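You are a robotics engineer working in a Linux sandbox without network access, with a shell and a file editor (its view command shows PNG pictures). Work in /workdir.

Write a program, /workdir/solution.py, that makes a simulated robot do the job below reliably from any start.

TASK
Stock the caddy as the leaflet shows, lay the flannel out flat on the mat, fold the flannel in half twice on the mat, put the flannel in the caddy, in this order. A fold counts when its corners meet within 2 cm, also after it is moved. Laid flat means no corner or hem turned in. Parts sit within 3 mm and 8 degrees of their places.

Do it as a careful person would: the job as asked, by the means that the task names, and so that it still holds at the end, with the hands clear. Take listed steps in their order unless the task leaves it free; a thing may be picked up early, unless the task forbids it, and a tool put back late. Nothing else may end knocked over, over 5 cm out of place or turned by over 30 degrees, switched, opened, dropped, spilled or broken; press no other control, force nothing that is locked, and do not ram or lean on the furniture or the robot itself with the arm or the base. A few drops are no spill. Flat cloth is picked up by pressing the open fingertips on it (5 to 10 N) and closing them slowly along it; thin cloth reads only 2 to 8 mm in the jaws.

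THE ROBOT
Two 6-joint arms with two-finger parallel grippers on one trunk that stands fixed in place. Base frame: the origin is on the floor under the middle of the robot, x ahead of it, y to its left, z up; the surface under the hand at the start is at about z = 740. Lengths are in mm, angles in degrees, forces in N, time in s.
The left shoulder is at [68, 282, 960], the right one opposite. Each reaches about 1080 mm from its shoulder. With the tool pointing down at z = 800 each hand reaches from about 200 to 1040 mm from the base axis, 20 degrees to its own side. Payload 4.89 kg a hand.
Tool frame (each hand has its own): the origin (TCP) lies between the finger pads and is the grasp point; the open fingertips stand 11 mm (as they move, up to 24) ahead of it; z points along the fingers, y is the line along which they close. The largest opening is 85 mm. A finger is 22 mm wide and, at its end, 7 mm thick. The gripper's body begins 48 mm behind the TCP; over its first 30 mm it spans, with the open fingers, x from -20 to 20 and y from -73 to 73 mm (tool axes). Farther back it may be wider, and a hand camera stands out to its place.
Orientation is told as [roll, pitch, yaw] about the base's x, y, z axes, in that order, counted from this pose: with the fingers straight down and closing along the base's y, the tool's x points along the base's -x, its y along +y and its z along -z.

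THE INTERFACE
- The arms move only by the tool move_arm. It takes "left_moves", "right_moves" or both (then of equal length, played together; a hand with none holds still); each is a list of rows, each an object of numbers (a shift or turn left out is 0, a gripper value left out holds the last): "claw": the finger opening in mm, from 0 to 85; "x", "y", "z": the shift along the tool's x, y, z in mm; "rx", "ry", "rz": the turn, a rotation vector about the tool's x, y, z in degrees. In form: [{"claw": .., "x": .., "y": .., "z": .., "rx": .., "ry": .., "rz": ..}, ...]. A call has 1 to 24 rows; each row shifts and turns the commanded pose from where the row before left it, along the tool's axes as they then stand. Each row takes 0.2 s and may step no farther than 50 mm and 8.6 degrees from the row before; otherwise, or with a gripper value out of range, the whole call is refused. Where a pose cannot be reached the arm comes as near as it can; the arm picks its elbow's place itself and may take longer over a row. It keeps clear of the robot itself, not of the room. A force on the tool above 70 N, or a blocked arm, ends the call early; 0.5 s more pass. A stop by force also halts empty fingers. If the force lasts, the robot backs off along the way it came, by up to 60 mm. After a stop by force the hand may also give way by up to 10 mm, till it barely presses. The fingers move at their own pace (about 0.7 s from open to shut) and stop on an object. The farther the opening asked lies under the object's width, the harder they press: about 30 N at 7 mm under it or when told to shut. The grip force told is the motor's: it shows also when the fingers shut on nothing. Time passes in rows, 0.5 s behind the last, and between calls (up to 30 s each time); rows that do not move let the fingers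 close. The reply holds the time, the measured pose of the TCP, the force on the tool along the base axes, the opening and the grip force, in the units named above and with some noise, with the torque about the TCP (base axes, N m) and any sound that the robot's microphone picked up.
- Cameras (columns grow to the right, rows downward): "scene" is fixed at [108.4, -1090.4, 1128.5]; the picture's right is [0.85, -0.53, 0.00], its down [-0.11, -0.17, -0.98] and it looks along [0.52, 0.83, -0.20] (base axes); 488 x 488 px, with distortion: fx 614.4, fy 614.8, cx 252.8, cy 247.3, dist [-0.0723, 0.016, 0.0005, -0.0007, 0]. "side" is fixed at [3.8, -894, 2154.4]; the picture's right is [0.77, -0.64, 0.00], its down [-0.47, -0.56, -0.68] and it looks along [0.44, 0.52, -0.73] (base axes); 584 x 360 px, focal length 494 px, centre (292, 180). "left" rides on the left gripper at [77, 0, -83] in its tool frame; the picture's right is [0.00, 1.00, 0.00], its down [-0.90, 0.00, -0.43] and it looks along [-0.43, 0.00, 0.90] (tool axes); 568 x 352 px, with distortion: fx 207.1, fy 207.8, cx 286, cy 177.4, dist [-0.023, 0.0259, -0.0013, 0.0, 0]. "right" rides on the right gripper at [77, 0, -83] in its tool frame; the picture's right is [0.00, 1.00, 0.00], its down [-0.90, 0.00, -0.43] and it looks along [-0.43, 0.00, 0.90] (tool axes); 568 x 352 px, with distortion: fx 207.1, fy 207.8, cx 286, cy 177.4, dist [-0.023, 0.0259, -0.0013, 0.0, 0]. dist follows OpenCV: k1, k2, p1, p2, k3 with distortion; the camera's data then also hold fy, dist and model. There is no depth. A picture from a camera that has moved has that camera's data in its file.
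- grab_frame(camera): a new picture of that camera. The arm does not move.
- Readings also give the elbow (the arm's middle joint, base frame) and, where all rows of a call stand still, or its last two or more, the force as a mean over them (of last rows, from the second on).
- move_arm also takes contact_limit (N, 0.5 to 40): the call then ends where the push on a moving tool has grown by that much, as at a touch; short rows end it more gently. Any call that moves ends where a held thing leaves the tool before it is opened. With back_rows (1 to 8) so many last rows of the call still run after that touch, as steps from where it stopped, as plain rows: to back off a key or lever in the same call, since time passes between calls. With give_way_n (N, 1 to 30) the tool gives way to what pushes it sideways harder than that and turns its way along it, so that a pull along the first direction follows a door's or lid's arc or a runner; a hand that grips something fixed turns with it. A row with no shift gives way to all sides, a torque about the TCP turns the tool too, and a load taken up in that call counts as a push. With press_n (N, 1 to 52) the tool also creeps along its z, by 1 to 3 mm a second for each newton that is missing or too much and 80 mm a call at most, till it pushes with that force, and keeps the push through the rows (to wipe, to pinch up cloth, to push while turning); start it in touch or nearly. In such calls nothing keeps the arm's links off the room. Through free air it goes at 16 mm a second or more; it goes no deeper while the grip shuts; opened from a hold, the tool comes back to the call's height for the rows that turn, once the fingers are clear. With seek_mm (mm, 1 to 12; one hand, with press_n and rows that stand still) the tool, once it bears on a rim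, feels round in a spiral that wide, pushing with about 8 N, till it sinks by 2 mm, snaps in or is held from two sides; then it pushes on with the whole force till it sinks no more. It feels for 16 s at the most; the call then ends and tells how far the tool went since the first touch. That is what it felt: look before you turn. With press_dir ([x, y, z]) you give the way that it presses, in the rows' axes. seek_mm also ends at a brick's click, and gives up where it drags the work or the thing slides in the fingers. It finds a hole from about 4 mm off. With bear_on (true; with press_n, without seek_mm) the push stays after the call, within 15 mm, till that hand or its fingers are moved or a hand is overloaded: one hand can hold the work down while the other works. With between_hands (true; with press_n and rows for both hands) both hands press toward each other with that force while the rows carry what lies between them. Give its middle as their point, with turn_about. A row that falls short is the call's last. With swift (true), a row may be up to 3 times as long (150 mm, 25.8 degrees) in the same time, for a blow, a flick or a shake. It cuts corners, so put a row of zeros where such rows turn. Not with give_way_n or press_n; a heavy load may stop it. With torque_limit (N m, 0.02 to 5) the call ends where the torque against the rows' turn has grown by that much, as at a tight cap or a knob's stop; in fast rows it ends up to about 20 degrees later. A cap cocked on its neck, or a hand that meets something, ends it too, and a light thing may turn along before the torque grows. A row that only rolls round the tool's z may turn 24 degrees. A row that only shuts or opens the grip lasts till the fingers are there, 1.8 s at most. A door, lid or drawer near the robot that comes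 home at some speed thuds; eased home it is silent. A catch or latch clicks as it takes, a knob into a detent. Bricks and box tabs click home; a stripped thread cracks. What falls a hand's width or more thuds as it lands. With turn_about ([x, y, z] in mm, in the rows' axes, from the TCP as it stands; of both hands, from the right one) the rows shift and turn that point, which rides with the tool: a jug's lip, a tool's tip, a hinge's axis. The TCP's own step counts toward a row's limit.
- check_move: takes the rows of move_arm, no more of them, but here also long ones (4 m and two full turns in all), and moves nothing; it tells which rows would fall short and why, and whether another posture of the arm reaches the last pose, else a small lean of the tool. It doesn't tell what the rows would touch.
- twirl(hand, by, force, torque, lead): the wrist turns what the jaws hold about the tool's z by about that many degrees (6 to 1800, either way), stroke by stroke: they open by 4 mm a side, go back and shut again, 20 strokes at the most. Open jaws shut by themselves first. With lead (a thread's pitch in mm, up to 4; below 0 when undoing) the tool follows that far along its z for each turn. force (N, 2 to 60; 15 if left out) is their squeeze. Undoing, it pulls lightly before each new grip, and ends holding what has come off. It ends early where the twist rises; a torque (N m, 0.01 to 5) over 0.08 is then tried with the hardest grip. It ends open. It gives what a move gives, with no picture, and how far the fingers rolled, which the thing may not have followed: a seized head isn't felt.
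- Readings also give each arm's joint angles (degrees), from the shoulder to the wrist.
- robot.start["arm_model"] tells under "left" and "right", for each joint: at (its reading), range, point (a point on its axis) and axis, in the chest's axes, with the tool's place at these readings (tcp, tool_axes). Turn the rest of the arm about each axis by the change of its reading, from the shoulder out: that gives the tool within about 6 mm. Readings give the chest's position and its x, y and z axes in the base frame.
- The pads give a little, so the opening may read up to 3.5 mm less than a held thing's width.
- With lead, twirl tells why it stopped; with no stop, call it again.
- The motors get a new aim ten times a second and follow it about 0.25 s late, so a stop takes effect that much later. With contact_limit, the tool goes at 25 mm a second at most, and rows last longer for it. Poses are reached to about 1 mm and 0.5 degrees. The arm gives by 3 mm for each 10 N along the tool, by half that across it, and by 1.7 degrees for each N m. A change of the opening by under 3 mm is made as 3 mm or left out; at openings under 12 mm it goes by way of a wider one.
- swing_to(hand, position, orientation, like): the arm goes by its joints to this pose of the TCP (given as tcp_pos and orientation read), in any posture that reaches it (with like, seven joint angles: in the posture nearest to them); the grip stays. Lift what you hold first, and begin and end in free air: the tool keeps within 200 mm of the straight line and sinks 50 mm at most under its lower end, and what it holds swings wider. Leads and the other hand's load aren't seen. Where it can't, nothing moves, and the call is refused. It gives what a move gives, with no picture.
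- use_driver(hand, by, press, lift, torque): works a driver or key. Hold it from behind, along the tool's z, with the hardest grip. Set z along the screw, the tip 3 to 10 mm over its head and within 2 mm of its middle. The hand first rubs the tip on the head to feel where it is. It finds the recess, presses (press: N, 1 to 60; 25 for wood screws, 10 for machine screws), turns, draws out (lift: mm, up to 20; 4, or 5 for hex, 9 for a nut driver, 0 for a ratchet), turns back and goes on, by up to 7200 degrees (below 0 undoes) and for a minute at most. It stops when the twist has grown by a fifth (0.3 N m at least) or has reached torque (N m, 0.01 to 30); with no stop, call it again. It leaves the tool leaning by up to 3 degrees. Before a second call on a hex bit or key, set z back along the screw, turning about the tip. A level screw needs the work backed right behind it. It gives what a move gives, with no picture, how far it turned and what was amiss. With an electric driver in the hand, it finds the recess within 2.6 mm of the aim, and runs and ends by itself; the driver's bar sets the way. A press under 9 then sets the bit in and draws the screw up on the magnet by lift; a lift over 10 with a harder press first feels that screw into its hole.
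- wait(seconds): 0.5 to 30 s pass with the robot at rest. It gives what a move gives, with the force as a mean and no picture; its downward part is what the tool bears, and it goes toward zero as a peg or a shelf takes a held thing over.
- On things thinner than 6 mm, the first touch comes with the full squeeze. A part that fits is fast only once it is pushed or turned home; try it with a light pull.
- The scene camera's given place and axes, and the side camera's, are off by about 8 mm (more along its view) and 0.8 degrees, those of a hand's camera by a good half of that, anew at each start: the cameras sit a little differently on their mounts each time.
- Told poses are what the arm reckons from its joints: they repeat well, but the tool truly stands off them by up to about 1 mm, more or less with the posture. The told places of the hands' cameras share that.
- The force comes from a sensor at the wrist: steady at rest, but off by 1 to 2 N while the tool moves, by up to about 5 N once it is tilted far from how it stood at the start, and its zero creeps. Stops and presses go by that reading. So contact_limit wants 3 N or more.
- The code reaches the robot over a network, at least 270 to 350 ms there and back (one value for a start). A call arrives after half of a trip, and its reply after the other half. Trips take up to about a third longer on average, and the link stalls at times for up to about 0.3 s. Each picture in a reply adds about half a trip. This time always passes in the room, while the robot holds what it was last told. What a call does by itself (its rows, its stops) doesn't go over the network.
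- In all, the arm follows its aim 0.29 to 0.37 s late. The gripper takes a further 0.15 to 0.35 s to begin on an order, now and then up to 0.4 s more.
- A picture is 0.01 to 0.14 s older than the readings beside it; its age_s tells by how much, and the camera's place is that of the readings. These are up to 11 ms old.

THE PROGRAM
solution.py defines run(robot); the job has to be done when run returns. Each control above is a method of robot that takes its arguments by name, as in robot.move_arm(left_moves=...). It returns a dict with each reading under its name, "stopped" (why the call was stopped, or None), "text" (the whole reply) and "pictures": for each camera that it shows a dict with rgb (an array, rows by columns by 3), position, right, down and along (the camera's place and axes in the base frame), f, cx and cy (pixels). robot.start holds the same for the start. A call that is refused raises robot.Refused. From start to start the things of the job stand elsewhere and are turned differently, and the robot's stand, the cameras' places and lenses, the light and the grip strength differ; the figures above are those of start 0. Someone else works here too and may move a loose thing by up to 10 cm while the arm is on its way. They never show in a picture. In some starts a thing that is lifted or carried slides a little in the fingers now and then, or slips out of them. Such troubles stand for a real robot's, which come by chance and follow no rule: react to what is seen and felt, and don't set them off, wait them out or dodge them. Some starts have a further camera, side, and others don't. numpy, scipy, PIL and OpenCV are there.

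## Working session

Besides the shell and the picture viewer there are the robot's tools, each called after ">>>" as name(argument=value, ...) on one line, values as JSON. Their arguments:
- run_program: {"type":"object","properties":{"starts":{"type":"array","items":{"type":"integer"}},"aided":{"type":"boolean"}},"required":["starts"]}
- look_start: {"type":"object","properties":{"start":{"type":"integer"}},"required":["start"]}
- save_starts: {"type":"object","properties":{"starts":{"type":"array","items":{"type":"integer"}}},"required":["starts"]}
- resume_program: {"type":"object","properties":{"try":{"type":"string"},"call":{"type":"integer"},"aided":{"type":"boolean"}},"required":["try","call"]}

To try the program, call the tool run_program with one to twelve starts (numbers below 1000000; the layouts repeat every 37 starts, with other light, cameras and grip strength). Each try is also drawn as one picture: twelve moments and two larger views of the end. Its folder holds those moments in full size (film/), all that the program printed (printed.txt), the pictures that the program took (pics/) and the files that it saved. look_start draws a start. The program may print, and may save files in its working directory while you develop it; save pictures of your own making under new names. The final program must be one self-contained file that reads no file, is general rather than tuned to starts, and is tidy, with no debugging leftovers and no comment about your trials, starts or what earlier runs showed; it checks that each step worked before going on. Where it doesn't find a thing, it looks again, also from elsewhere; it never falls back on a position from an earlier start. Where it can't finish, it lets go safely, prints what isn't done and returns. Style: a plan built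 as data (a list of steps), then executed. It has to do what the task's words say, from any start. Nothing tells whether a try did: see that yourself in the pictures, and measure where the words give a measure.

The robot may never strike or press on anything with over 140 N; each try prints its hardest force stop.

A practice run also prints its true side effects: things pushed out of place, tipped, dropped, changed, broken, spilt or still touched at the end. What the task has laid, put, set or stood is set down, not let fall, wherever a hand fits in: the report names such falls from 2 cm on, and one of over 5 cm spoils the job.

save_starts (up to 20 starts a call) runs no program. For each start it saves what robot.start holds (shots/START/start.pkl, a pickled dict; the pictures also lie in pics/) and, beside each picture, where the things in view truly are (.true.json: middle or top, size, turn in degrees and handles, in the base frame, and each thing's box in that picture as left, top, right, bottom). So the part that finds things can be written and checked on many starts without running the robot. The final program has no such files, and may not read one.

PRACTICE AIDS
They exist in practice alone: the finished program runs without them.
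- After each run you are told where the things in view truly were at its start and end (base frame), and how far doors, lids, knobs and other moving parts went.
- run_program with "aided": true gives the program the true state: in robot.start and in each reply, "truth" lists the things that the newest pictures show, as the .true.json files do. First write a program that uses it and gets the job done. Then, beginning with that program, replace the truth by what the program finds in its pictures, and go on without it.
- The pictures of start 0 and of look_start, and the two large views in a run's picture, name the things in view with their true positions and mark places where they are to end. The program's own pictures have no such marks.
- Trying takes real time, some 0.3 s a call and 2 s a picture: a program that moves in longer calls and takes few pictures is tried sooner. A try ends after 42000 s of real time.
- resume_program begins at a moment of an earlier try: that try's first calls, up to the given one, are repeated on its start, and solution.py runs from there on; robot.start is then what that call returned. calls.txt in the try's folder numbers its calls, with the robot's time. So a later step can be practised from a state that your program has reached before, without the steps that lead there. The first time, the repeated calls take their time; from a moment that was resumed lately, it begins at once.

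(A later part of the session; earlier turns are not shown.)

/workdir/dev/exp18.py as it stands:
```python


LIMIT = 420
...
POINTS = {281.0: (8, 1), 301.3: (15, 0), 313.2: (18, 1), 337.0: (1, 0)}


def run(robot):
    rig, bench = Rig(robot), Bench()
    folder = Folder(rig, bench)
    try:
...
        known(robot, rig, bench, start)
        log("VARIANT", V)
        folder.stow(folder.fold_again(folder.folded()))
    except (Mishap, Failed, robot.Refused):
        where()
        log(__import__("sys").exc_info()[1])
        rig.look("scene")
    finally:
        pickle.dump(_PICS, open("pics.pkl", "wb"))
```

```bash
cd /workdir && wc -l src/*.py dev/states.py dev/exp18.py && cat src/f_fold.py
```

```text
  336 src/a_core.py
  151 src/b_fit.py
  114 src/c_see.py
  306 src/d_bench.py
  321 src/e_stock.py
  488 src/f_fold.py
   21 dev/states.py
   21 dev/exp18.py
 1758 total


# ---------------------------------------------------------------- handling the flannel

FINGERTIPS = tip_ahead(0.0)
PINCH_FORCE, WIPE_FORCE, WIPE_OPENING, STIFFNESS = 5.0, 5.5, 14.0, 0.75
SHUTTING = np.array([1, 1, 1, 0.6, 0.3, 0, 0])
UPRIGHT = np.zeros((2, 2))
CLEAR = pose((600, -120, 950), 20)
MIDDLE = np.array(MAT_SIZE) / 2
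BRINK, OVERHANG, MARGIN = -25.5, 22.0, 36.0
APPROACH = ((50, 130, 25), (12, 75, 44), (0, 45, 50), (0, 0, 50))
SCOOP = ((15, -13, 85), (15, -13, 52), (11.5, -9.5, 40), (7.5, -6.5, 28), (4, -3, 16), (0, 0, 0))


class Pinch(NamedTuple):
    """A way to take the flannel: how far from its edge, with which opening, and how far the fingers lean toward the cloth."""
    bite: float
    opening: float
    lean: float = 0.0

    def deeper(self, by):
        return Pinch(self.bite + by, self.opening + by, self.lean)


CORNER_PINCH = Pinch(14.0, 40.0)


class Hands:
    """What the hands do with cloth. Points are given in the mat's frame, which lies at its near right corner."""

    def __init__(self, rig, bench):
        self.rig, self.bench = rig, bench
        self.reversed = dict.fromkeys(HANDS, 0.0)
        self.grips = {}

    @property
    def mat(self):
        return level_frame(self.bench.mat, MAT_TOP) @ frame(at_height(-MIDDLE, 0))

    def reaching(self, hand, point, yaw, ahead=0.0, lean=(0.0, 0.0), toward=None):
        return leant_to_reach(hand, carried(self.mat, point), yaw + self.bench.mat[2], ahead, lean, toward)

    def fingertips(self, hand):
        q = self.rig.aim[hand]
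        return carried(np.linalg.inv(self.mat), q[:3] + FINGERTIPS * tool_axes(q)[:, 2])

    def span(self):
        return norm(self.fingertips("left") - self.fingertips("right"))

    def along(self):
        return bearing(self.fingertips("left") - self.fingertips("right"))

    def holds(self, hand):
        return V.get("least", 0.45) < self.rig.opening(hand) < 20

    def go(self, paths, **options):
        """Move the hands, and make sure that they get there."""
        stopped = self.rig.move(paths, **options)
        if stopped:
            log("SHORT", stopped)  #D
            raise Mishap

    def carry(self, paths, **options):
        """Move the hands, and make sure that they still hold the flannel."""
        self.go(paths, **options)
        if not all(map(self.holds, paths)):
            log("LOST")  #D
            raise Mishap

    def outline(self, hand, spot, half):
        return outline_in(self.rig.look(hand), self.mat, spot, half)

    def overview(self, hands=HANDS):
        """The flannel's outline, seen from high above the mat; of the hands only these move."""
        goals = {"left": self.reaching("left", (140, 180, 360), 0.0), "right": CLEAR}
        self.go({hand: [at_least(self.rig.aim[hand], 880), goals[hand]] for hand in hands}, claw={"left": 85})
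        log("OVERVIEW")  #D
        return self.outline("left", MIDDLE, 300)

    def over(self, hand, tip, pinch, yaw, rise):
        """The pose in which the open fingertips stand so far above the cloth, in front of the tip."""
        point = at_height(tip.inside(pinch.bite), 4 + rise)
        toward = tip.inward + 180 * (heading(tip.inward) @ (carried(self.mat, point) - shoulder(hand))[:2] < 0)
        q = self.reaching(hand, point, yaw + wrap(tip.inward - yaw, 180), tip_ahead(pinch.opening), pinch.lean * heading(tip.inward), toward)
        return shifted(q, PAD_WIDTH / 2 * np.sin(np.radians(norm(q[3:5]))) * UP)

    def has_room(self, hand, tip, yaw):
        """Whether the hand can pinch this tip without touching the caddy or what stands in it."""
        q = self.over(hand, tip, CORNER_PINCH, yaw, 0)
        points = carried(frame(q[:3], tool_axes(q)), hand_points(CORNER_PINCH.opening, 10))
        return all(np.maximum(block.gap(points), points[:, 2] - block.top).min() > 5 for block in self.bench.caddy_blocks() + self.bench.part_blocks(None))

    def take(self, holds):
        """Look closely at each hand's tip and pinch it up; a hold is a tip, a pinch and about the hand's yaw."""
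        rig = self.rig

        def lookout(hand, tip, pinch, yaw, rise=75.0):
            return self.over(hand, tip, pinch._replace(lean=pinch.lean * (hand == "right")), yaw, rise)

        self.go({hand: [at_least(rig.aim[hand], 880), lookout(hand, *hold, 130), lookout(hand, *hold)] for hand, hold in holds.items()},
                claw={hand: pinch.opening for hand, (_, pinch, _) in holds.items()})
        tips = {hand: tip.refound(self.outline(hand, tip.point, 90)) for hand, (tip, _, _) in holds.items()}
        for hand, (_, pinch, yaw) in holds.items():
            tip = tips[hand]
            for attempt in range(3):
                if not self.has_room(hand, tip, yaw):
                    raise Mishap
                log("PINCH", hand, holds[hand][0].point, tip.point, tip.inward, norm(self.over(hand, tip, pinch, yaw, 0)[3:5]))  #D
                self.go({hand: [self.over(hand, tip, pinch, yaw, rise) for rise in (45, 15, 0)]})
                rig.grip({hand: pinch.opening * SHUTTING}, press_n=PINCH_FORCE, press_dir=downward(rig.aim[hand]))
                rig.move({hand: [shifted(rig.aim[hand], 4 * UP)]})
                log("HOLDS", hand, rig.opening(hand))  #D
                if self.holds(hand):
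                    break
                pinch = pinch.deeper(4.0)
                self.go({hand: [lookout(hand, tip, pinch, yaw)]}, claw={hand: pinch.opening})
                tip = tip.refound(self.outline(hand, tip.point, 90))
            else:
                raise Mishap
            self.reversed[hand] = 180.0 * (abs(wrap(tip.inward - rig.aim[hand][5])) > 90)

    def press_on(self, spots):
        """Press each hand's fingertips on the cloth at its spot [x, y, yaw]."""
        self.go({hand: [self.reaching(hand, at_height(spot, rise), spot[2], FINGERTIPS) for rise in (107, 27, 6)] for hand, spot in spots.items()},
                claw=dict.fromkeys(spots, WIPE_OPENING))
        self.rig.grip(dict.fromkeys(spots, [WIPE_OPENING] * 4), press_n=WIPE_FORCE)

    def slide(self, ways):
        """Drag the cloth along under the pressing fingertips, and lift them off it."""
        self.go({hand: [shifted(self.rig.aim[hand], self.mat[:3, :2] @ way)] * 2 for hand, way in ways.items()}, step=8, press_n=WIPE_FORCE)
        self.go({hand: [shifted(self.rig.aim[hand], 18 * UP)] * 3 for hand in ways}, claw=dict.fromkeys(ways, 32))

    def let_go(self, hands):
        """Press the pinched corners on the ground and open the fingers on them, which draws the pinch out again."""
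        rig = self.rig
        rig.grip({hand: [0, 0, 0, 0, 18, 18, 32, 32, 42, 42, 50] for hand in hands}, press_n=4.0, press_dir=downward(rig.aim[hands[0]]))
        rig.move({hand: [shifted(rig.aim[hand], 70 * UP)] for hand in hands}, step=35)

    def park(self, hand):
        """Open the hand and take it aside; the left arm gives way where the arms would meet."""
        rig = self.rig
        rig.grip({hand: [50]})
        for _ in range(3):
            if not rig.move({hand: [at_least(rig.aim[hand], 900), PARKED[hand]]}):
                return
            rig.move({"left": [shifted(rig.aim["left"], (0, 60, 30))]})

    def put_down(self):
        """Bring the flannel down on the mat, if a hand still holds it, and open the hands."""
        rig = self.rig
        hand = next(filter(self.holds, HANDS), None)
        for other in HANDS[::-1]:
            if other != hand:
                self.park(other)
        if hand:
            rig.move({hand: [self.held(hand, station, 45) for station in ((170, 170, 430), (70, 70, 25))]})
            rig.grip({hand: [50]})

    def held(self, hand, point, inward, lean=(0.0, 0.0)):
        """The pose in which the hand holds its tip at this point, with the cloth toward inward."""
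        return self.reaching(hand, point, wrap(inward - self.reversed[hand]), FINGERTIPS, lean)

    def holding(self, point, along, span, leans=UPRIGHT):
        """The poses in which the hands hold a line that runs from this point."""
        end = point + at_height(span * heading(along), 0)
        return {"left": self.held("left", end, along + 180, leans[0]), "right": self.held("right", point, along, leans[1])}

    def follow(self, stations, **options):
        self.carry(paths_of(stations), **options)

    def stretch(self, poses, span, most, pull=3.0):
        """Widen the span until the cloth between the hands is taut; poses(span) tells where the hands are."""
        rig, pulls = self.rig, []
        for span in np.arange(span, max(span + 1, most), 7.0):
            self.follow([poses(span)] * 3)
            pulls.append((rig.force("right") - rig.force("left"))[:2] @ heading(self.along()) / 2)
            if pulls[-1] - min(pulls) > 0.7 * pull:
                break
        log("STRETCH", span, np.round(np.array(pulls) - min(pulls), 1).tolist())  #D
        return span - max(pulls[-1] - min(pulls) - pull, 0) / STIFFNESS

    def hem_at(self, place, ahead, rise, pitch, wider=0.0):
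        """The poses in which the fingertips hold a hem, with its middle so far ahead of this place [x, y, yaw].

        At a pitch of 0 the fingers point down, at 90 ahead; they are pitched otherwise where an arm needs that to reach."""
        for extra in sorted(range(-20, 21, 2), key=abs) + [0]:
            hem = self.mat @ level_frame(place) @ frame((ahead, 0, rise), turn_matrix("y", -pitch - extra))
            poses = {hand: pose_of(hem @ frame((0, SIDE[hand] * wider / 2, 0)) @ grip) for hand, grip in self.grips.items()}
            if all(Posture(hand, q).spare > 4 for hand, q in poses.items()):
                break
        return poses

    def hem_path(self, place, stations):
        return paths_of([self.hem_at(place, *station) for station in stations])

    def near_ends(self, ends):
        """Where the near hem, which lies about between this right and left end, truly has its ends.

        It is seen at a slant, so that what droops over the table's edge counts with its length."""
        x, y = ends.mean(axis=0)
        goals = {"left": self.reaching("left", (max(x, BRINK - OVERHANG) - 57, y, 127), 0.0, lean=(12.0, 0.0)), "right": CLEAR}
        self.go({hand: [at_least(self.rig.aim[hand], 850), goals[hand]] for hand in HANDS}, claw={"left": 85})
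        ends = ends_of(self.outline("left", (x, y), 230)) + (2, 0)
        log("ENDS", *ends)  #D
        return ends

    def overhang(self, ends):
        """Drag the near hem until it stands out over the table's edge; returns its right and left end."""
        hands = HANDS[::-1]
        for behind, inset in ((52, 32), (56, 32), (64, 45), (48, 58)):
            misses, slack = BRINK - OVERHANG - ends[:, 0], np.clip(CLOTH - norm(ends[1] - ends[0]), 0, 16)
            if np.abs(misses).max() < 6:
                break
            spots = {hand: (max(end[0] + behind, 12), end[1] - SIDE[hand] * inset, -45 * SIDE[hand]) for hand, end in zip(hands, ends)}
            self.press_on(spots)
            self.slide({hand: (max(miss + 4 * (miss > 4), -8 - spots[hand][0]), SIDE[hand] * slack / 2) for hand, miss in zip(hands, misses)})
            ends = self.near_ends(ends + np.outer(misses, (1, 0)))
        return ends

    def choose_grips(self, span, ways):
        """Settle how the hands are to hold a hem, so far apart: how far each one's fingers point to the left, and its yaw."""
        self.grips = {}
        for hand, (toe, yaw) in zip(HANDS, ways):
            slant = PAD_WIDTH / 2 * np.sin(np.radians(toe))
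            tips = (0, SIDE[hand] * span / 2 + slant, abs(slant))
            self.grips[hand] = frame(tips, turn_matrix("x", toe) @ turn_matrix("z", yaw) @ TOOL_DOWN) @ frame(-FINGERTIPS * UP)
            self.reversed[hand] = -yaw

    def take_by_faces(self, ends, ways, layers=1):
        """Take the near hem by its faces, close to its right and left end, where it stands out over the table's edge.

        Returns the place of the grip, the hem's length, and how far the right and the left hand bite."""
        for inset in (20, 32, 24):
            ends = self.near_ends(ends)
            if layers == 1:
                ends = self.overhang(ends)
            place, width = np.array([BRINK - 1.5, ends[:, 1].mean(), 0.0]), norm(ends[1] - ends[0])
            self.choose_grips(width - 2 * inset, ways)
            self.go(self.hem_path(place, APPROACH), claw=dict.fromkeys(HANDS, 85))
            for ahead, rise, opening in SCOOP:
                self.go(self.hem_path(place, [(ahead / layers, rise / layers + 1.5 * (layers - 1), 50)]), claw=dict.fromkeys(HANDS, opening))
            self.rig.grip(dict.fromkeys(HANDS, [0, 0]))
            log("HOLDS faces", self.rig.opening("left"), self.rig.opening("right"), place[0] - ends[::-1, 0])  #D
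            for hand in HANDS: self.rig.look(hand)  #D
            if all(1.0 < self.rig.opening(hand) < 7 * layers for hand in HANDS):
                self.carry(self.hem_path(place, [(10, 40, 50)]))
                return place, width, place[0] - ends[:, 0]
            self.rig.grip(dict.fromkeys(HANDS, [85]))
            self.go(self.hem_path(place, APPROACH[-2::-1]))
        raise Mishap

    def release_hem(self, place, station, way, layers=1):
        """Open the fingers at this station and take them that way off the hem."""
        ahead, rise, pitch = station
        for hand in self.grips: self.rig.look(hand)  #D
        self.rig.grip(dict.fromkeys(HANDS, [12 + 3 * layers]))
        self.go(self.hem_path(place, [(ahead + way, rise, pitch), (ahead + way, rise + 40, pitch), (ahead, 125, np.clip(pitch, -15, 25))]), step=20)


def paths_of(stations):
    return {hand: [poses[hand] for poses in stations] for hand in stations[0]}


def leans_of(poses):
    return np.array([poses[hand][3:5] for hand in HANDS])


def line_between(right, left):
    """The place [x, y, yaw] midway between these points, facing so that they lie on its right and left."""
    return at_height((right + left) / 2, bearing(left - right) - 90)


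# ---------------------------------------------------------------- spreading the flannel

FLING = ((106, 317), (-19, 307), (86, 307), (206, 287), (236, 307), (216, 267), (216, 137), (161, 47), (76, 28), (34, 16))


class Spreader(Hands):
    """Lays the flannel out flat."""

    def draw_out(self, tip):
        """Lift the flannel by this tip and draw it across the mat; returns the tip that trails behind."""
        def on_diagonal(ahead, rise):
            return self.held("left", (ahead, ahead + 12, rise), 225)

        self.take({"left": (tip, CORNER_PINCH, 0.0)})
        path = [shifted(self.rig.aim["left"], 150 * UP), on_diagonal(80, 435)] + [on_diagonal(30, 435)] * 4
        self.carry({"left": path + [on_diagonal(65, 385), on_diagonal(232, 170), on_diagonal(327, 25)]}, step=38)
        self.go({"right": [self.reaching("right", (40, 60, 200), 45.0)]}, claw={"right": 50})
        log("TAILPIC")  #D
        outline = self.outline("right", (100, 120), 190)
        return tip_at(outline, extreme(outline, 225))

    def take_diagonal(self, tip):
        """Get the flannel by two opposite corners."""
        for least in (390, 385, 375, 365, 340):
            tip = self.draw_out(tip)
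            length = norm(tip.point - self.fingertips("left")[:2])
            log("TAIL", tip.point, tip.inward, length)  #D
            if length > least and tip.point[0] > max(-35, tip.point[1] - 135) and self.has_room("right", tip, 45.0):
                return self.take({"right": (tip, CORNER_PINCH, 45.0)})
            self.rig.grip({"left": [50]})
            self.go({"left": [shifted(self.rig.aim["left"], 80 * UP)], "right": [CLEAR]})
        raise Mishap

    def open_up(self, outline):
        """Get the heaped flannel by two neighbouring corners: lay it as a triangle, and change the left hand over to the apex."""
        tips = [tip_at(outline, extreme(outline, angle)) for angle in (233, 180, 135, 45)]
        self.take_diagonal(max(tips, key=lambda tip: self.has_room("left", tip, 0.0)))
        span = self.span() - 10
        leans = leans_of(self.holding((260, 30, 290), 90, span + 20))

        def poses(span, ahead=260.0, rise=290.0):
            return self.holding((ahead, 30, rise), 90, span, min(1.0, rise / 250) * leans)

        self.follow([poses(span, 90, 150), poses(span)], step=35)
        span = self.stretch(poses, span, min(span + 70, 430), 1.5)
        log("LAY triangle", span)  #D
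        self.follow([poses(span, 260, 255), poses(span, 150, 130), poses(span, 50, 40), poses(span, 15, 12)], step=35)
        self.let_go(["left"])
        outline = self.overview(["left"])
        apex = tip_at(outline, extreme(outline, 0))
        way = 70 * heading(bearing(apex.point - self.fingertips("right")[:2]) - 96)
        self.press_on({"left": at_height(apex.inside(34), 0.0)})
        self.slide({"left": way})
        outline = self.overview(["left"])
        self.take({"left": (tip_at(outline, extreme(outline, -15)), CORNER_PINCH, 0.0)})
        log("SPAN", self.span())  #D
        if not 170 < self.span() < 320:
            raise Mishap

    def take_near_hem(self, corners):
        along = bearing(corners[3] - corners[0])
        self.take({"right": (Tip(corners[0], along - 45), CORNER_PINCH, 45.0), "left": (Tip(corners[3], along - 135), CORNER_PINCH, -45.0)})

    def draw_over_edge(self):
        """Hang the held hem before the table and draw the flannel up over the edge, which smooths out its other end."""
        span, turn = self.span() - 10, 90 - self.along()

        def poses(span, ahead=-50.0, rise=335.0, share=0.0):
            lean = np.array([[8.0, 0.0], [30.0, 22.0]]) * min(1.0, rise / 150)
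            return self.holding((ahead, MARGIN, rise), 90 - share * turn, span, lean)

        self.follow([poses(span, 35, 150, 1.0), poses(span, 35, 300, 0.7), poses(span, 10, 335, 0.35), poses(span)], step=35)
        span = self.stretch(poses, span, 310)
        log("LAY edge", span)  #D
        self.follow([poses(span, *station) for station in ((-80, 335), (-80, 170), (200, 200), (235, 150), (235, 20))], step=30)
        self.rig.grip(dict.fromkeys(HANDS, [30]))
        self.go({hand: [shifted(self.rig.aim[hand], (-10, -10, 70))] for hand in HANDS})

    def fling(self, ends):
        """Lift the near hem, pull it taut, fling the flannel out over the mat and draw it back."""
        self.take_by_faces(ends, ((15.0, -90.0), (40.0, -90.0)))
        place = np.array([0.0, MARGIN + CLOTH / 2, 0.0])

        def poses(wider, ahead=136.0, rise=317.0):
            return self.hem_at(place, ahead, rise, 40.0, wider)

        self.follow([poses(-3, 26, 147), poses(-3)], step=35)
        wider = self.stretch(poses, -3, 30, 1.5)
        log("LAY fling", wider)  #D
        self.follow([poses(wider, 186)] * 4)
        self.follow([poses(wider, *station) for station in FLING], step=149, turn=25, swift=True)
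        self.release_hem(place, (*FLING[-1], 40.0), -28.0)

    def stroke_out(self, tip):
        """Stroke a corner that stands up or lies turned over outward."""
        def at(depth, rise):
            return self.reaching("left", at_height(tip.inside(depth), rise), wrap(tip.inward, 180), FINGERTIPS)

        self.go({"left": [at(55, 90), at(55, 25), at(55, 9)]}, claw={"left": 0})
        self.go({"left": [at(40, 6.5), at(20, 6), at(2, 6), at(2, 25)]}, step=10)

    def lies_flat(self, outline):
        """Whether the flannel lies flat, after any corners that are turned in have been stroked once."""
        for last in (False, True):
            corners = square_of(outline)
            sides, strays = sides_of(corners), misfit(outline, corners)
            log("FLAT?", coverage(outline), sides, strays.max(), strays[:, 0])  #D
            square, turned = sides.min() > CLOTH - 6 and sides.max() < CLOTH + 16 and strays[:, 5:-4].max() < 10, corners[strays[:, 0] > 9.5]
            if last or not square or not len(turned):
                return square and not len(turned), outline
            for corner in turned:
                log("IRON", corner)  #D
                self.stroke_out(Tip(corner, bearing(corners.mean(axis=0) - corner)))
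            outline = self.overview()

    def spread(self):
        flings, flung = 0, False
        for _ in range(16):
            try:
                outline = self.overview()
                if coverage(outline) > 0.9:
                    flat, outline = self.lies_flat(outline)
                    if flat or flings >= V["flings"]:
                        return ends_of(outline)
                if self.rig.reading["t"] > LIMIT: raise Failed  #D
                corners = corners_of(outline)
                hem, bow = sides_of(corners)[3], misfit(outline, corners)[3].max()
                log("HEM", hem, coverage(outline), bow)  #D
                opened = 210 < hem < 335 and coverage(outline) > 0.4
                pinchable = opened and self.has_room("right", Tip(corners[0], 45.0), 45.0)
                flung = opened and hem > 285 and bow < 14 and corners[0, 1] > -12 and not (flung and pinchable)
                if flung:
                    self.fling(ends_of(outline))
                    flings += 1
                    continue
                if pinchable:
                    self.take_near_hem(corners)
                else:
                    self.open_up(outline)
                self.draw_over_edge()
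            except Mishap:
                where()  #D
                flung = False
                self.put_down()
        raise Failed("the flannel would not lie flat")


# ---------------------------------------------------------------- folding the flannel

LAY_HALF = np.array([(63, 318, 0)] * 4 + [(63, 297, 0), (42, 279, -3), (-33, 258, -10), (-141, 224, -22), (-191, 190, -30), (-198, 155, -30), (-61, 64, -20)])
LAY_IN_TRAY = ((66, 194, 15), (90, 184, 15), (90, 184, 15), (90, 144, 15), (72, 121, 15), (29, 91, 18), (-22, 49, 24), (-50, 18, 27))


class Folder(Spreader):
    """Folds the flannel and puts it away."""

    def lower_hem(self, place, width, sense):
        """The right and left end of the hem that lies about at this place, as the hands see them."""
        tips = {hand: Tip(placed((0, SIDE[hand] * width / 2), place), place[2] - SIDE[hand] * (90 + 45 * sense)) for hand in HANDS[::-1]}
        outlines = {hand: self.outline(hand, tip.point, 110) for hand, tip in tips.items()}
        ends = np.array([tip.squared(outlines[hand]) for hand, tip in tips.items()])
        log("LOWER", *ends, [norm(outlines[hand] - end).min().round(1) for hand, end in zip(tips, ends)])  #D
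        return ends

    def lay_double(self, place, width, bites, sense, layers):
        """Lay the hanging flannel's free hem at this place, and bring the held hem down on it, so that both reach over the table's edge.

        The free hem points ahead if the sense is 1, and back if it is -1."""
        mirror = np.array([sense, 1, sense])
        for last in (False, False, True):
            self.carry(self.hem_path(place, LAY_HALF * mirror), step=25)
            self.rig.look("scene")  #D
            ends = self.lower_hem(place, width, sense)
            miss = BRINK - OVERHANG - ends[ends[:, 0] < MIDDLE[0], 0].mean()
            if abs(miss) < 6 or last:
                break
            self.carry(self.hem_path(place, [(-28, 183, -10) * mirror]))
            place = place + (0.85 * miss, 0, 0)
        goal = line_between(*ends - np.outer(bites + V["short%d" % layers], sense * heading(place[2])))
        stations = np.array([(-35, 36, -25), (0, 13 + 3 * layers, -27)]) * mirror
        self.carry(self.hem_path(goal, stations), step=15)
        self.release_hem(goal, stations[-1], 20 * sense, layers)
        return self.folded()

    def fold_once(self, ends):
        """Lift the flannel by its near hem, turn it a quarter, and lay it double."""
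        start, width, bites = self.take_by_faces(ends, ((26.0, 90.0), (35.0, 90.0)))
        top, place = np.array([70.0, start[1], 0.0]), np.array([BRINK - OVERHANG + 7 + width / 2, 55.0, -90.0])
        self.follow([self.hem_at(start, 55, 157, 40), self.hem_at(top, 0, 318, 20)]
                    + [self.hem_at(top + share * (place - top), 60 * share, 318, 20 * (1 - share)) for share in (0.25, 0.5, 0.75, 1.0)], step=30)
        return self.lay_double(place, width, bites, 1, 1)

    def fold_again(self, corners):
        """Lift the doubled flannel by its near end, draw its far end over the table's edge, and lay it double."""
        start, width, bites = self.take_by_faces(corners[[0, 3]], ((-22.0, 90.0), (30.0, 90.0)), 2)
        self.carry(self.hem_path(start, ((45, 157, 40), (45, 260, 20), (20, 318, 10))), step=25)
        return self.lay_double(np.array([BRINK - OVERHANG + V["draw"] + 22 - bites.mean(), start[1], 0.0]), width, bites, -1, 2)

    def folded(self):
        corners = square_of(self.overview())
        log("FOLDED", sides_of(corners), corners.round().tolist())  #D
        return corners

    def stow(self, corners):
        """Take the folded flannel by the faces of all its layers, and lay it in the caddy's tray."""
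        place = self.take_by_faces(corners[[0, 3]], ((0.0, -90.0), (35.0, -90.0)), 4)[0]
        tray = self.bench.in_caddy(TRAY_MIDDLE)
        tray = at_height(carried(np.linalg.inv(self.mat), at_height(tray, MAT_TOP)), tray[2] - self.bench.mat[2])
        self.carry(self.hem_path(place, ((50, 100, 40), (100, 160, 25), (130, 194, 15))), step=25)
        self.rig.look("scene")  #D
        self.carry(self.hem_path(tray, LAY_IN_TRAY), step=20)
        self.release_hem(tray, LAY_IN_TRAY[-1], -16, 4)
        self.go({"right": [PARKED["right"]], "left": [self.reaching("left", at_height(tray[:2] + (40, 0), 200), 0.0)]}, claw={"left": 85})
        log("STOWED")  #D
        self.rig.look("left")
```

```bash
cd /workdir && cat src/a_core.py && cat dev/exp18.py dev/exp17.py dev/build.sh
```

```text
"""Stock the polishing caddy, then spread the flannel, fold it twice and put it in the caddy.

Lengths are in mm, angles in degrees, places in the base frame. A hand's pose is the vector
[x, y, z, lean_x, lean_y, yaw]: the tool is turned by yaw about the vertical and then leant, so
that the fingers point toward (lean_x, lean_y) by as many degrees as that vector is long.
"""
import itertools
from functools import cached_property, lru_cache
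from typing import NamedTuple
import pickle, time  #D

import cv2
import numpy as np
from scipy import ndimage, optimize, spatial
from scipy.spatial.transform import Rotation

HANDS = ("left", "right")
UP = np.array([0.0, 0.0, 1.0])
TOOL_DOWN = np.diag([-1.0, 1.0, -1.0])
PAD_WIDTH = 22.0
_LOG = open("log.txt", "w")  #D
_PICS = []  #D
np.set_printoptions(precision=1, suppress=True, linewidth=200)  #D
def log(*a):  #D
    print(*[round(float(x), 2) if isinstance(x, (float, np.floating)) else x for x in a], file=_LOG); _LOG.flush()  #D


class Mishap(Exception):
    """A thing is not where it was thought to be; a new look and a new try may help."""


class Failed(Exception):
    """A step could not be done."""


# ---------------------------------------------------------------- geometry

def heading(angle):
    return np.array([np.cos(np.radians(angle)), np.sin(np.radians(angle))])


def bearing(vector):
    return float(np.degrees(np.arctan2(vector[1], vector[0])))


def wrap(angle, period=360.0):
    return (angle + period / 2) % period - period / 2


def norm(vector):
    return np.linalg.norm(vector, axis=-1)


def unit(vector):
    return np.asarray(vector, float) / max(norm(vector), 1e-9)


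def across(vector):
    """The plane vector turned a quarter turn to the left."""
    return np.array([-vector[1], vector[0]])


def at_height(point, z):
    return np.array([point[0], point[1], z], float)


def pose(point, yaw=0.0, lean=(0.0, 0.0)):
    return np.array([*point[:3], *lean, yaw], float)


def shifted(q, offset):
    return q + np.array([*offset, 0.0, 0.0, 0.0])


def at_least(q, z):
    return shifted(q, max(0.0, z - q[2]) * UP)


def lean_matrix(lean):
    return Rotation.from_rotvec([lean[1], -lean[0], 0.0], degrees=True).as_matrix()


def tool_axes(q):
    return lean_matrix(q[3:5]) @ turn_matrix("z", q[5]) @ TOOL_DOWN


def downward(q):
    """The downward direction in the tool's axes."""
    return (-tool_axes(q)[2]).tolist()


def turn_matrix(axis, angle):
    return Rotation.from_euler(axis, angle, degrees=True).as_matrix()


def frame(point, axes=np.eye(3)):
    return np.block([[axes, np.array(point, float)[:, None]], [np.zeros((1, 3)), np.ones((1, 1))]])


def level_frame(place, z=0.0):
    """The frame at a place [x, y, yaw] of the table."""
    return frame(at_height(place, z), turn_matrix("z", place[2]))


def carried(matrix, points):
    return np.asarray(points, float) @ matrix[:3, :3].T + matrix[:3, 3]


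def pose_of(tool):
    """The pose of a hand whose tool has this frame."""
    lean = unit(tool[:2, 2]) * np.degrees(np.arccos(np.clip(-tool[2, 2], -1, 1)))
    return pose(tool[:3, 3], bearing((lean_matrix(lean).T @ tool[:3, :3] @ TOOL_DOWN)[:, 0]), lean)


def tip_ahead(opening):
    """How far the fingertips stand ahead of the TCP; the linkage swings them forward as they shut."""
    return np.sqrt(57.15 ** 2 - (opening / 2 - 5.1) ** 2) - 32.8


# ---------------------------------------------------------------- the arms

SIDE = {"left": 1.0, "right": -1.0}
UPPER_ARM, FOREARM, WRIST_SIDE, WRIST_AHEAD, WRIST_TO_TCP = 425.0, 392.0, 134.0, 100.0, 242.0


def shoulder(hand):
    return np.array([60.0, 420.0 * SIDE[hand], 960.0])


class Posture:
    """Where the joints of an arm lie for a pose of its hand."""

    def __init__(self, hand, q):
        axes, base, side = tool_axes(q), shoulder(hand), SIDE[hand]
        self.wrist = q[:3] - WRIST_TO_TCP * axes[:, 2]
        flat = (self.wrist - base)[:2]
        self.azimuth = bearing(flat) + side * np.degrees(np.arcsin(min(1.0, WRIST_SIDE / norm(flat))))
        ahead, normal = at_height(heading(self.azimuth), 0), at_height(heading(self.azimuth + 90), 0)
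        link = np.cross(axes[:, 2], normal)
        self.regular = norm(link)
        link = unit(link)
        self.inner_wrist = self.wrist - WRIST_AHEAD * link
        self.forearm_end = self.inner_wrist + side * WRIST_SIDE * normal
        out, rise = (self.forearm_end - base) @ ahead, self.forearm_end[2] - base[2]
        span = np.hypot(out, rise)
        self.spare = min(UPPER_ARM + FOREARM - span, span - 200.0)
        cosine = (UPPER_ARM ** 2 + span ** 2 - FOREARM ** 2) / (2 * UPPER_ARM * span)
        lift = np.arctan2(rise, out) + np.arccos(np.clip(cosine, -1, 1))
        self.elbow = base + UPPER_ARM * (np.cos(lift) * ahead + np.sin(lift) * UP)
        self.roll = np.degrees(np.arctan2(np.cross(-link, axes[:, 0]) @ axes[:, 2], -link @ axes[:, 0]))
        self.roll += 360 * np.round((self.azimuth - q[5] - self.roll) / 360)

    def underside(self):
        """Points under the wrist's joints."""
        disc = np.insert(45 * heading(np.arange(0, 360, 45)).T, 2, -62, axis=1)
        return np.vstack([joint + disc for joint in (self.wrist, self.inner_wrist, self.forearm_end)])

    def fine(self, spare=10.0):
        return self.spare >= spare and abs(self.roll) <= 170 and self.regular > 0.3


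def leant_to_reach(hand, point, yaw, ahead=0.0, lean=(0.0, 0.0), toward=None):
    """The pose with this point so far ahead of the TCP, and with this lean.

    Where the arm needs that, it leans farther: away from the shoulder, or else along the bearing toward."""
    way = heading(bearing(point - shoulder(hand)) if toward is None else toward)
    for extra in np.arange(0.0, 70.0 - norm(lean), 2.0):
        q = pose(point, yaw, lean + extra * way)
        q = shifted(q, -ahead * tool_axes(q)[:, 2])
        if Posture(hand, q).spare >= 10:
            break
    return q


# ---------------------------------------------------------------- pictures

class View:
    """A picture of a hand's camera, with the camera's frame and lens and with the frame and opening of the hand."""

    def __init__(self, data, hand, tool, opening):
        self.rgb, self.hand, self.tool, self.opening = data["rgb"].astype(np.float32), hand, tool, opening
        self.told = frame(data["position"], Rotation.from_matrix(np.column_stack([data["right"], data["down"], data["along"]])).as_matrix())
        self.lens = np.array([[data["f"], 0, data["cx"]], [0, data.get("fy", data["f"]), data["cy"]], [0, 0, 1]], float)
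        self.dist = np.array(data.get("dist", np.zeros(5)), float)
        self.mount(np.zeros(6))

    @cached_property
    def tones(self):
        """For each pixel: log red over green, log blue over green, and log green."""
        red, green, blue = np.moveaxis(np.log(cv2.GaussianBlur(self.rgb, (0, 0), 0.6) + 2), -1, 0)
        return np.stack([red - green, blue - green, green], -1)

    def mount(self, error):
        """Correct the told place by the shift and the turn with which the camera sits on its mount."""
        self.position = carried(self.told, error[:3])
        self.axes = self.told[:3, :3] @ Rotation.from_rotvec(error[3:], degrees=True).as_matrix()

    def shows(self, points):
        """Which of the points lie within the picture and not behind the fingers."""
        pixels = self.project(points)
        inside = (pixels > 4).all(-1) & (pixels < np.array(self.rgb.shape[1::-1]) - 5).all(-1)
        eye, ray = (self.position - self.tool[:3, 3]) @ self.tool[:3, :3], (np.asarray(points, float) - self.position) @ self.tool[:3, :3]
        _, y, z = np.moveaxis(eye + ray * (eye[0] - PAD_WIDTH / 2) / np.maximum(-ray[..., :1], 1e-6), -1, 0)
        behind = tip_ahead(self.opening) + 4 - z
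        between = (np.abs(y) < 0.85 * self.opening / 2 - 3) & (z > -35)
        return inside & ((behind < 0) | between | (np.abs(y) > self.opening / 2 + 14 + behind))

    def project(self, points):
        """Pixels of the points; far outside the picture for those that the camera cannot see."""
        local = (np.asarray(points, float) - self.position) @ self.axes
        depth = np.maximum(local[..., 2], 1e-3)
        x, y = local[..., 0] / depth, local[..., 1] / depth
        r2 = np.minimum(x * x + y * y, 4.0)
        k1, k2, p1, p2, k3 = self.dist
        gain = 1 + r2 * (k1 + r2 * (k2 + r2 * k3))
        u = x * gain + 2 * p1 * x * y + p2 * (r2 + 2 * x * x)
        v = y * gain + p1 * (r2 + 2 * y * y) + 2 * p2 * x * y
        pixels = np.stack([u, v], -1) * self.lens.diagonal()[:2] + self.lens[:2, 2]
        return np.where(r2[..., None] < 4.0, pixels, -1000.0)

    def rays(self, pixels):
        pixels = np.asarray(pixels, float)
        ideal = cv2.undistortPoints(pixels.reshape(-1, 1, 2), self.lens, self.dist).reshape(-1, 2)
        rays = np.column_stack([ideal, np.ones(len(ideal))]) @ self.axes.T
        return (rays / norm(rays)[:, None]).reshape(*pixels.shape[:-1], 3)

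    def on_plane(self, pixels, point, normal=UP):
        rays = self.rays(pixels)
        return self.position + rays * (((point - self.position) @ normal) / (rays @ normal))[..., None]

    def sample(self, image, points, outside=0.0):
        """The image's values at the pixels where a two-dimensional array of points appears."""
        pixels = self.project(points).astype(np.float32)
        return cv2.remap(image.astype(np.float32), pixels[..., 0], pixels[..., 1], cv2.INTER_LINEAR,
                         borderMode=cv2.BORDER_CONSTANT, borderValue=(outside,) * 3)

    def edge_strength(self, lines):
        """How fast the colour changes along these lines of pixels; changes of shade count less."""
        slope = slopes(self.rgb, lines)
        return norm(slope - 0.6 * slope.mean(axis=-1, keepdims=True))


def slopes(image, lines):
    return ndimage.gaussian_filter1d(cv2.remap(image, lines[..., 0], lines[..., 1], cv2.INTER_CUBIC), 1.5, axis=1, order=1, mode="nearest")


def triangulate(eyes, points):
    """The place where the lines from the eyes through the points meet, and the widest miss."""
    rejections = [np.eye(3) - np.outer(d, d) for d in (unit(point - eye) for eye, point in zip(eyes, points))]
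    place = np.linalg.solve(sum(rejections), sum(r @ eye for r, eye in zip(rejections, eyes)))
    return place, max(norm(r @ (place - eye)) for r, eye in zip(rejections, eyes))


# ---------------------------------------------------------------- the robot

class Rig:
    """The robot, driven by poses in the base frame."""

    def __init__(self, robot):
        self.robot = robot
        self.reading = robot.start
        self.aim = {hand: self.pose(hand) for hand in HANDS}
        self.mounts = {hand: np.zeros(6) for hand in HANDS}
        self.eyes = {}

    def tool(self, hand):
        axes = Rotation.from_euler("xyz", self.reading[hand + "_orientation"], degrees=True).as_matrix() @ TOOL_DOWN
        return frame(self.reading[hand + "_tcp_pos"], axes)

    def pose(self, hand, tool=None):
        q = pose_of(self.tool(hand) if tool is None else tool)
        roll = -SIDE[hand] * self.reading[hand + "_joint angles"][6]
        q[5] += 360 * np.round((Posture(hand, q).roll - roll) / 360)
        return q

    def opening(self, hand):
        return self.reading[hand + "_opening"]

    def force(self, hand):
        return np.array(self.reading[hand + "_ft_force"], float)

    def send(self, rows, **options):
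        """One call of move_arm; returns why it was stopped, or None."""
        t0 = time.time()  #D
        self.reading = self.robot.move_arm(**{hand + "_moves": moves for hand, moves in rows.items()}, **options)
        log("   t", self.reading["t"], "w", round(time.time() - t0), "n", len(list(rows.values())[0]), options or "", (self.reading["stopped"] or "")[:150], *[f"{h[0].upper()} {self.pose(h)} F{self.force(h)} o{self.opening(h)} g{self.reading[h + '_grasp_force']}" for h in rows])  #D
        return self.reading["stopped"]

    def move(self, paths, step=45.0, turn=8.4, claw=None, **options):
        """Lead the hands together through their lists of poses; returns why they were stopped, or None."""
        paths = {hand: np.vstack([self.aim[hand], path]) for hand, path in paths.items()}
        legs = np.array([np.diff(path, axis=0) for path in paths.values()])
        turn /= 1 + max(norm(path[:, 3:5]).max() for path in paths.values()) / 200
        counts = np.maximum(norm(legs[..., :3]) / step, norm(legs[..., 3:]) / turn).max(axis=0)
        counts = np.maximum(np.ceil(counts - 1e-6), 1).astype(int)
        marks = np.concatenate([[0]] + [leg + np.arange(1, n + 1) / n for leg, n in enumerate(counts)])
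        poses = {hand: np.column_stack([np.interp(marks, np.arange(len(path)), column) for column in path.T]) for hand, path in paths.items()}
        for batch in np.array_split(np.arange(1, len(marks)), np.ceil((len(marks) - 1) / 24)):
            rows = {hand: [row_between(way[k - 1], way[k]) for k in batch] for hand, way in poses.items()}
            for hand in set(rows) & set(claw or ()):
                rows[hand][0]["claw"] = float(claw[hand])
            stopped = self.send(rows, **options)
            misses = {hand: self.pose(hand) - way[batch[-1]] for hand, way in poses.items()}
            for hand, miss in misses.items():
                astray = stopped or norm(miss[:3]) > 5 or norm(miss[3:]) > 2
                if astray and not stopped: log("   ASTRAY", hand, miss, [l[:200] for l in self.reading["text"].split("\n") if ":" not in l[:25]][:1])  #D
                self.aim[hand] = poses[hand][batch[-1]] + (miss if astray or "press_n" in options else 0)
            if stopped or max(norm(miss[:3]) for miss in misses.values()) > 15:
                return stopped or "fell short"
        return None

    def grip(self, openings, **options):
        """Take the jaws through their lists of openings while the arms stand still."""
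        stopped = self.send({hand: [{"claw": float(w)} for w in widths] for hand, widths in openings.items()}, **options)
        if stopped or options:
            self.aim.update({hand: self.pose(hand) for hand in openings})
        return stopped

    def look(self, camera):
        reply = self.robot.grab_frame(camera=camera)
        hand = camera if camera in HANDS else "left"
        view = View(reply["pictures"][camera], hand, self.tool(hand), self.opening(hand))
        view.mount(self.mounts.get(camera, np.zeros(6)))
        if camera in self.eyes:
            view.tool = view.told @ np.linalg.inv(self.eyes[hand])
            self.aim[hand] = self.pose(hand, view.tool)
        view.index = len(_PICS); _PICS.append(dict(reply["pictures"][camera], cam=camera, mount=self.mounts.get(camera), tool=view.tool, truth=reply.get("truth"), reading={k: v for k, v in self.reading.items() if k.startswith(HANDS) or k == "t"}))  #D
        fl = [t for t in reply.get("truth") or [] if t["name"] == "flannel"]  #D
        log("   pic", view.index, camera, *([np.array(fl[0]["own_corners"]).astype(int).tolist(), fl[0]["top_z"], fl[0]["lies_open"]] if fl else []))  #D
        return view


def row_between(a, b):
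    axes = tool_axes(a)
    turn = Rotation.from_matrix(axes.T @ tool_axes(b)).as_rotvec(degrees=True)
    return dict(zip(("x", "y", "z", "rx", "ry", "rz"), map(float, [*axes.T @ (b - a)[:3], *turn])))


LIMIT = 420
V = {"flings": 4, "short1": 0, "short2": 0, "draw": 0}
POINTS = {281.0: (8, 1), 301.3: (15, 0), 313.2: (18, 1), 337.0: (1, 0)}


def run(robot):
    rig, bench = Rig(robot), Bench()
    folder = Folder(rig, bench)
    try:
        start, _ = POINTS[min(POINTS, key=lambda t: abs(t - robot.start["t"]))]
        known(robot, rig, bench, start)
        log("VARIANT", V)
        folder.stow(folder.fold_again(folder.folded()))
    except (Mishap, Failed, robot.Refused):
        where()
        log(__import__("sys").exc_info()[1])
        rig.look("scene")
    finally:
        pickle.dump(_PICS, open("pics.pkl", "wb"))


LIMIT = 420
KEYS = ("short1", "way1", "short2", "way2", "sided", "tilt", "bite", "toe")
VARIANTS = {0: (0, 22, 5, 22, 1, -8, 30, 30), 1: (-5, 22, 5, 15, 1, -8, 30, 0), 3: (0, 15, 0, 22, 0, -8, 30, 25), 5: (-5, 15, 10, 22, 1, -8, 30, 25),
            6: (3, 22, 5, 22, 1, 0, 30, 0), 8: (0, 22, 5, 15, 1, 0, 30, 30), 9: (-5, 22, 0, 15, 1, -8, 25, 25), 13: (0, 15, 10, 22, 0, -8, 30, 0),
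            14: (3, 15, 5, 22, 1, 0, 25, 30), 15: (0, 22, 0, 22, 1, -8, 25, 0), 18: (-5, 22, 5, 22, 1, -8, 34, 25), 24: (0, 15, 5, 15, 1, -8, 34, 0)}
V = {"flings": 3, **dict(zip(KEYS, VARIANTS[0]))}


def run(robot):
    rig, bench = Rig(robot), Bench()
    folder = Folder(rig, bench)
    try:
        V.update(zip(KEYS, VARIANTS[known(robot, rig, bench)]))
        log("VARIANT", V)
        rig.move({hand: [at_least(rig.aim[hand], 930), PARKED[hand]] for hand in HANDS})
        for _ in range(3):
            try:
                return folder.stow(folder.fold_again(folder.fold_once(folder.spread())))
            except Mishap:
                where()
                rig.look("scene")
                folder.put_down()
    except (Mishap, Failed, robot.Refused):
        where()
        log(__import__("sys").exc_info()[1])
        rig.look("scene")
    finally:
        pickle.dump(_PICS, open("pics.pkl", "wb"))
#!/bin/bash
cd /workdir; cat "$@" > solution.py; python3 -m py_compile solution.py && date
```

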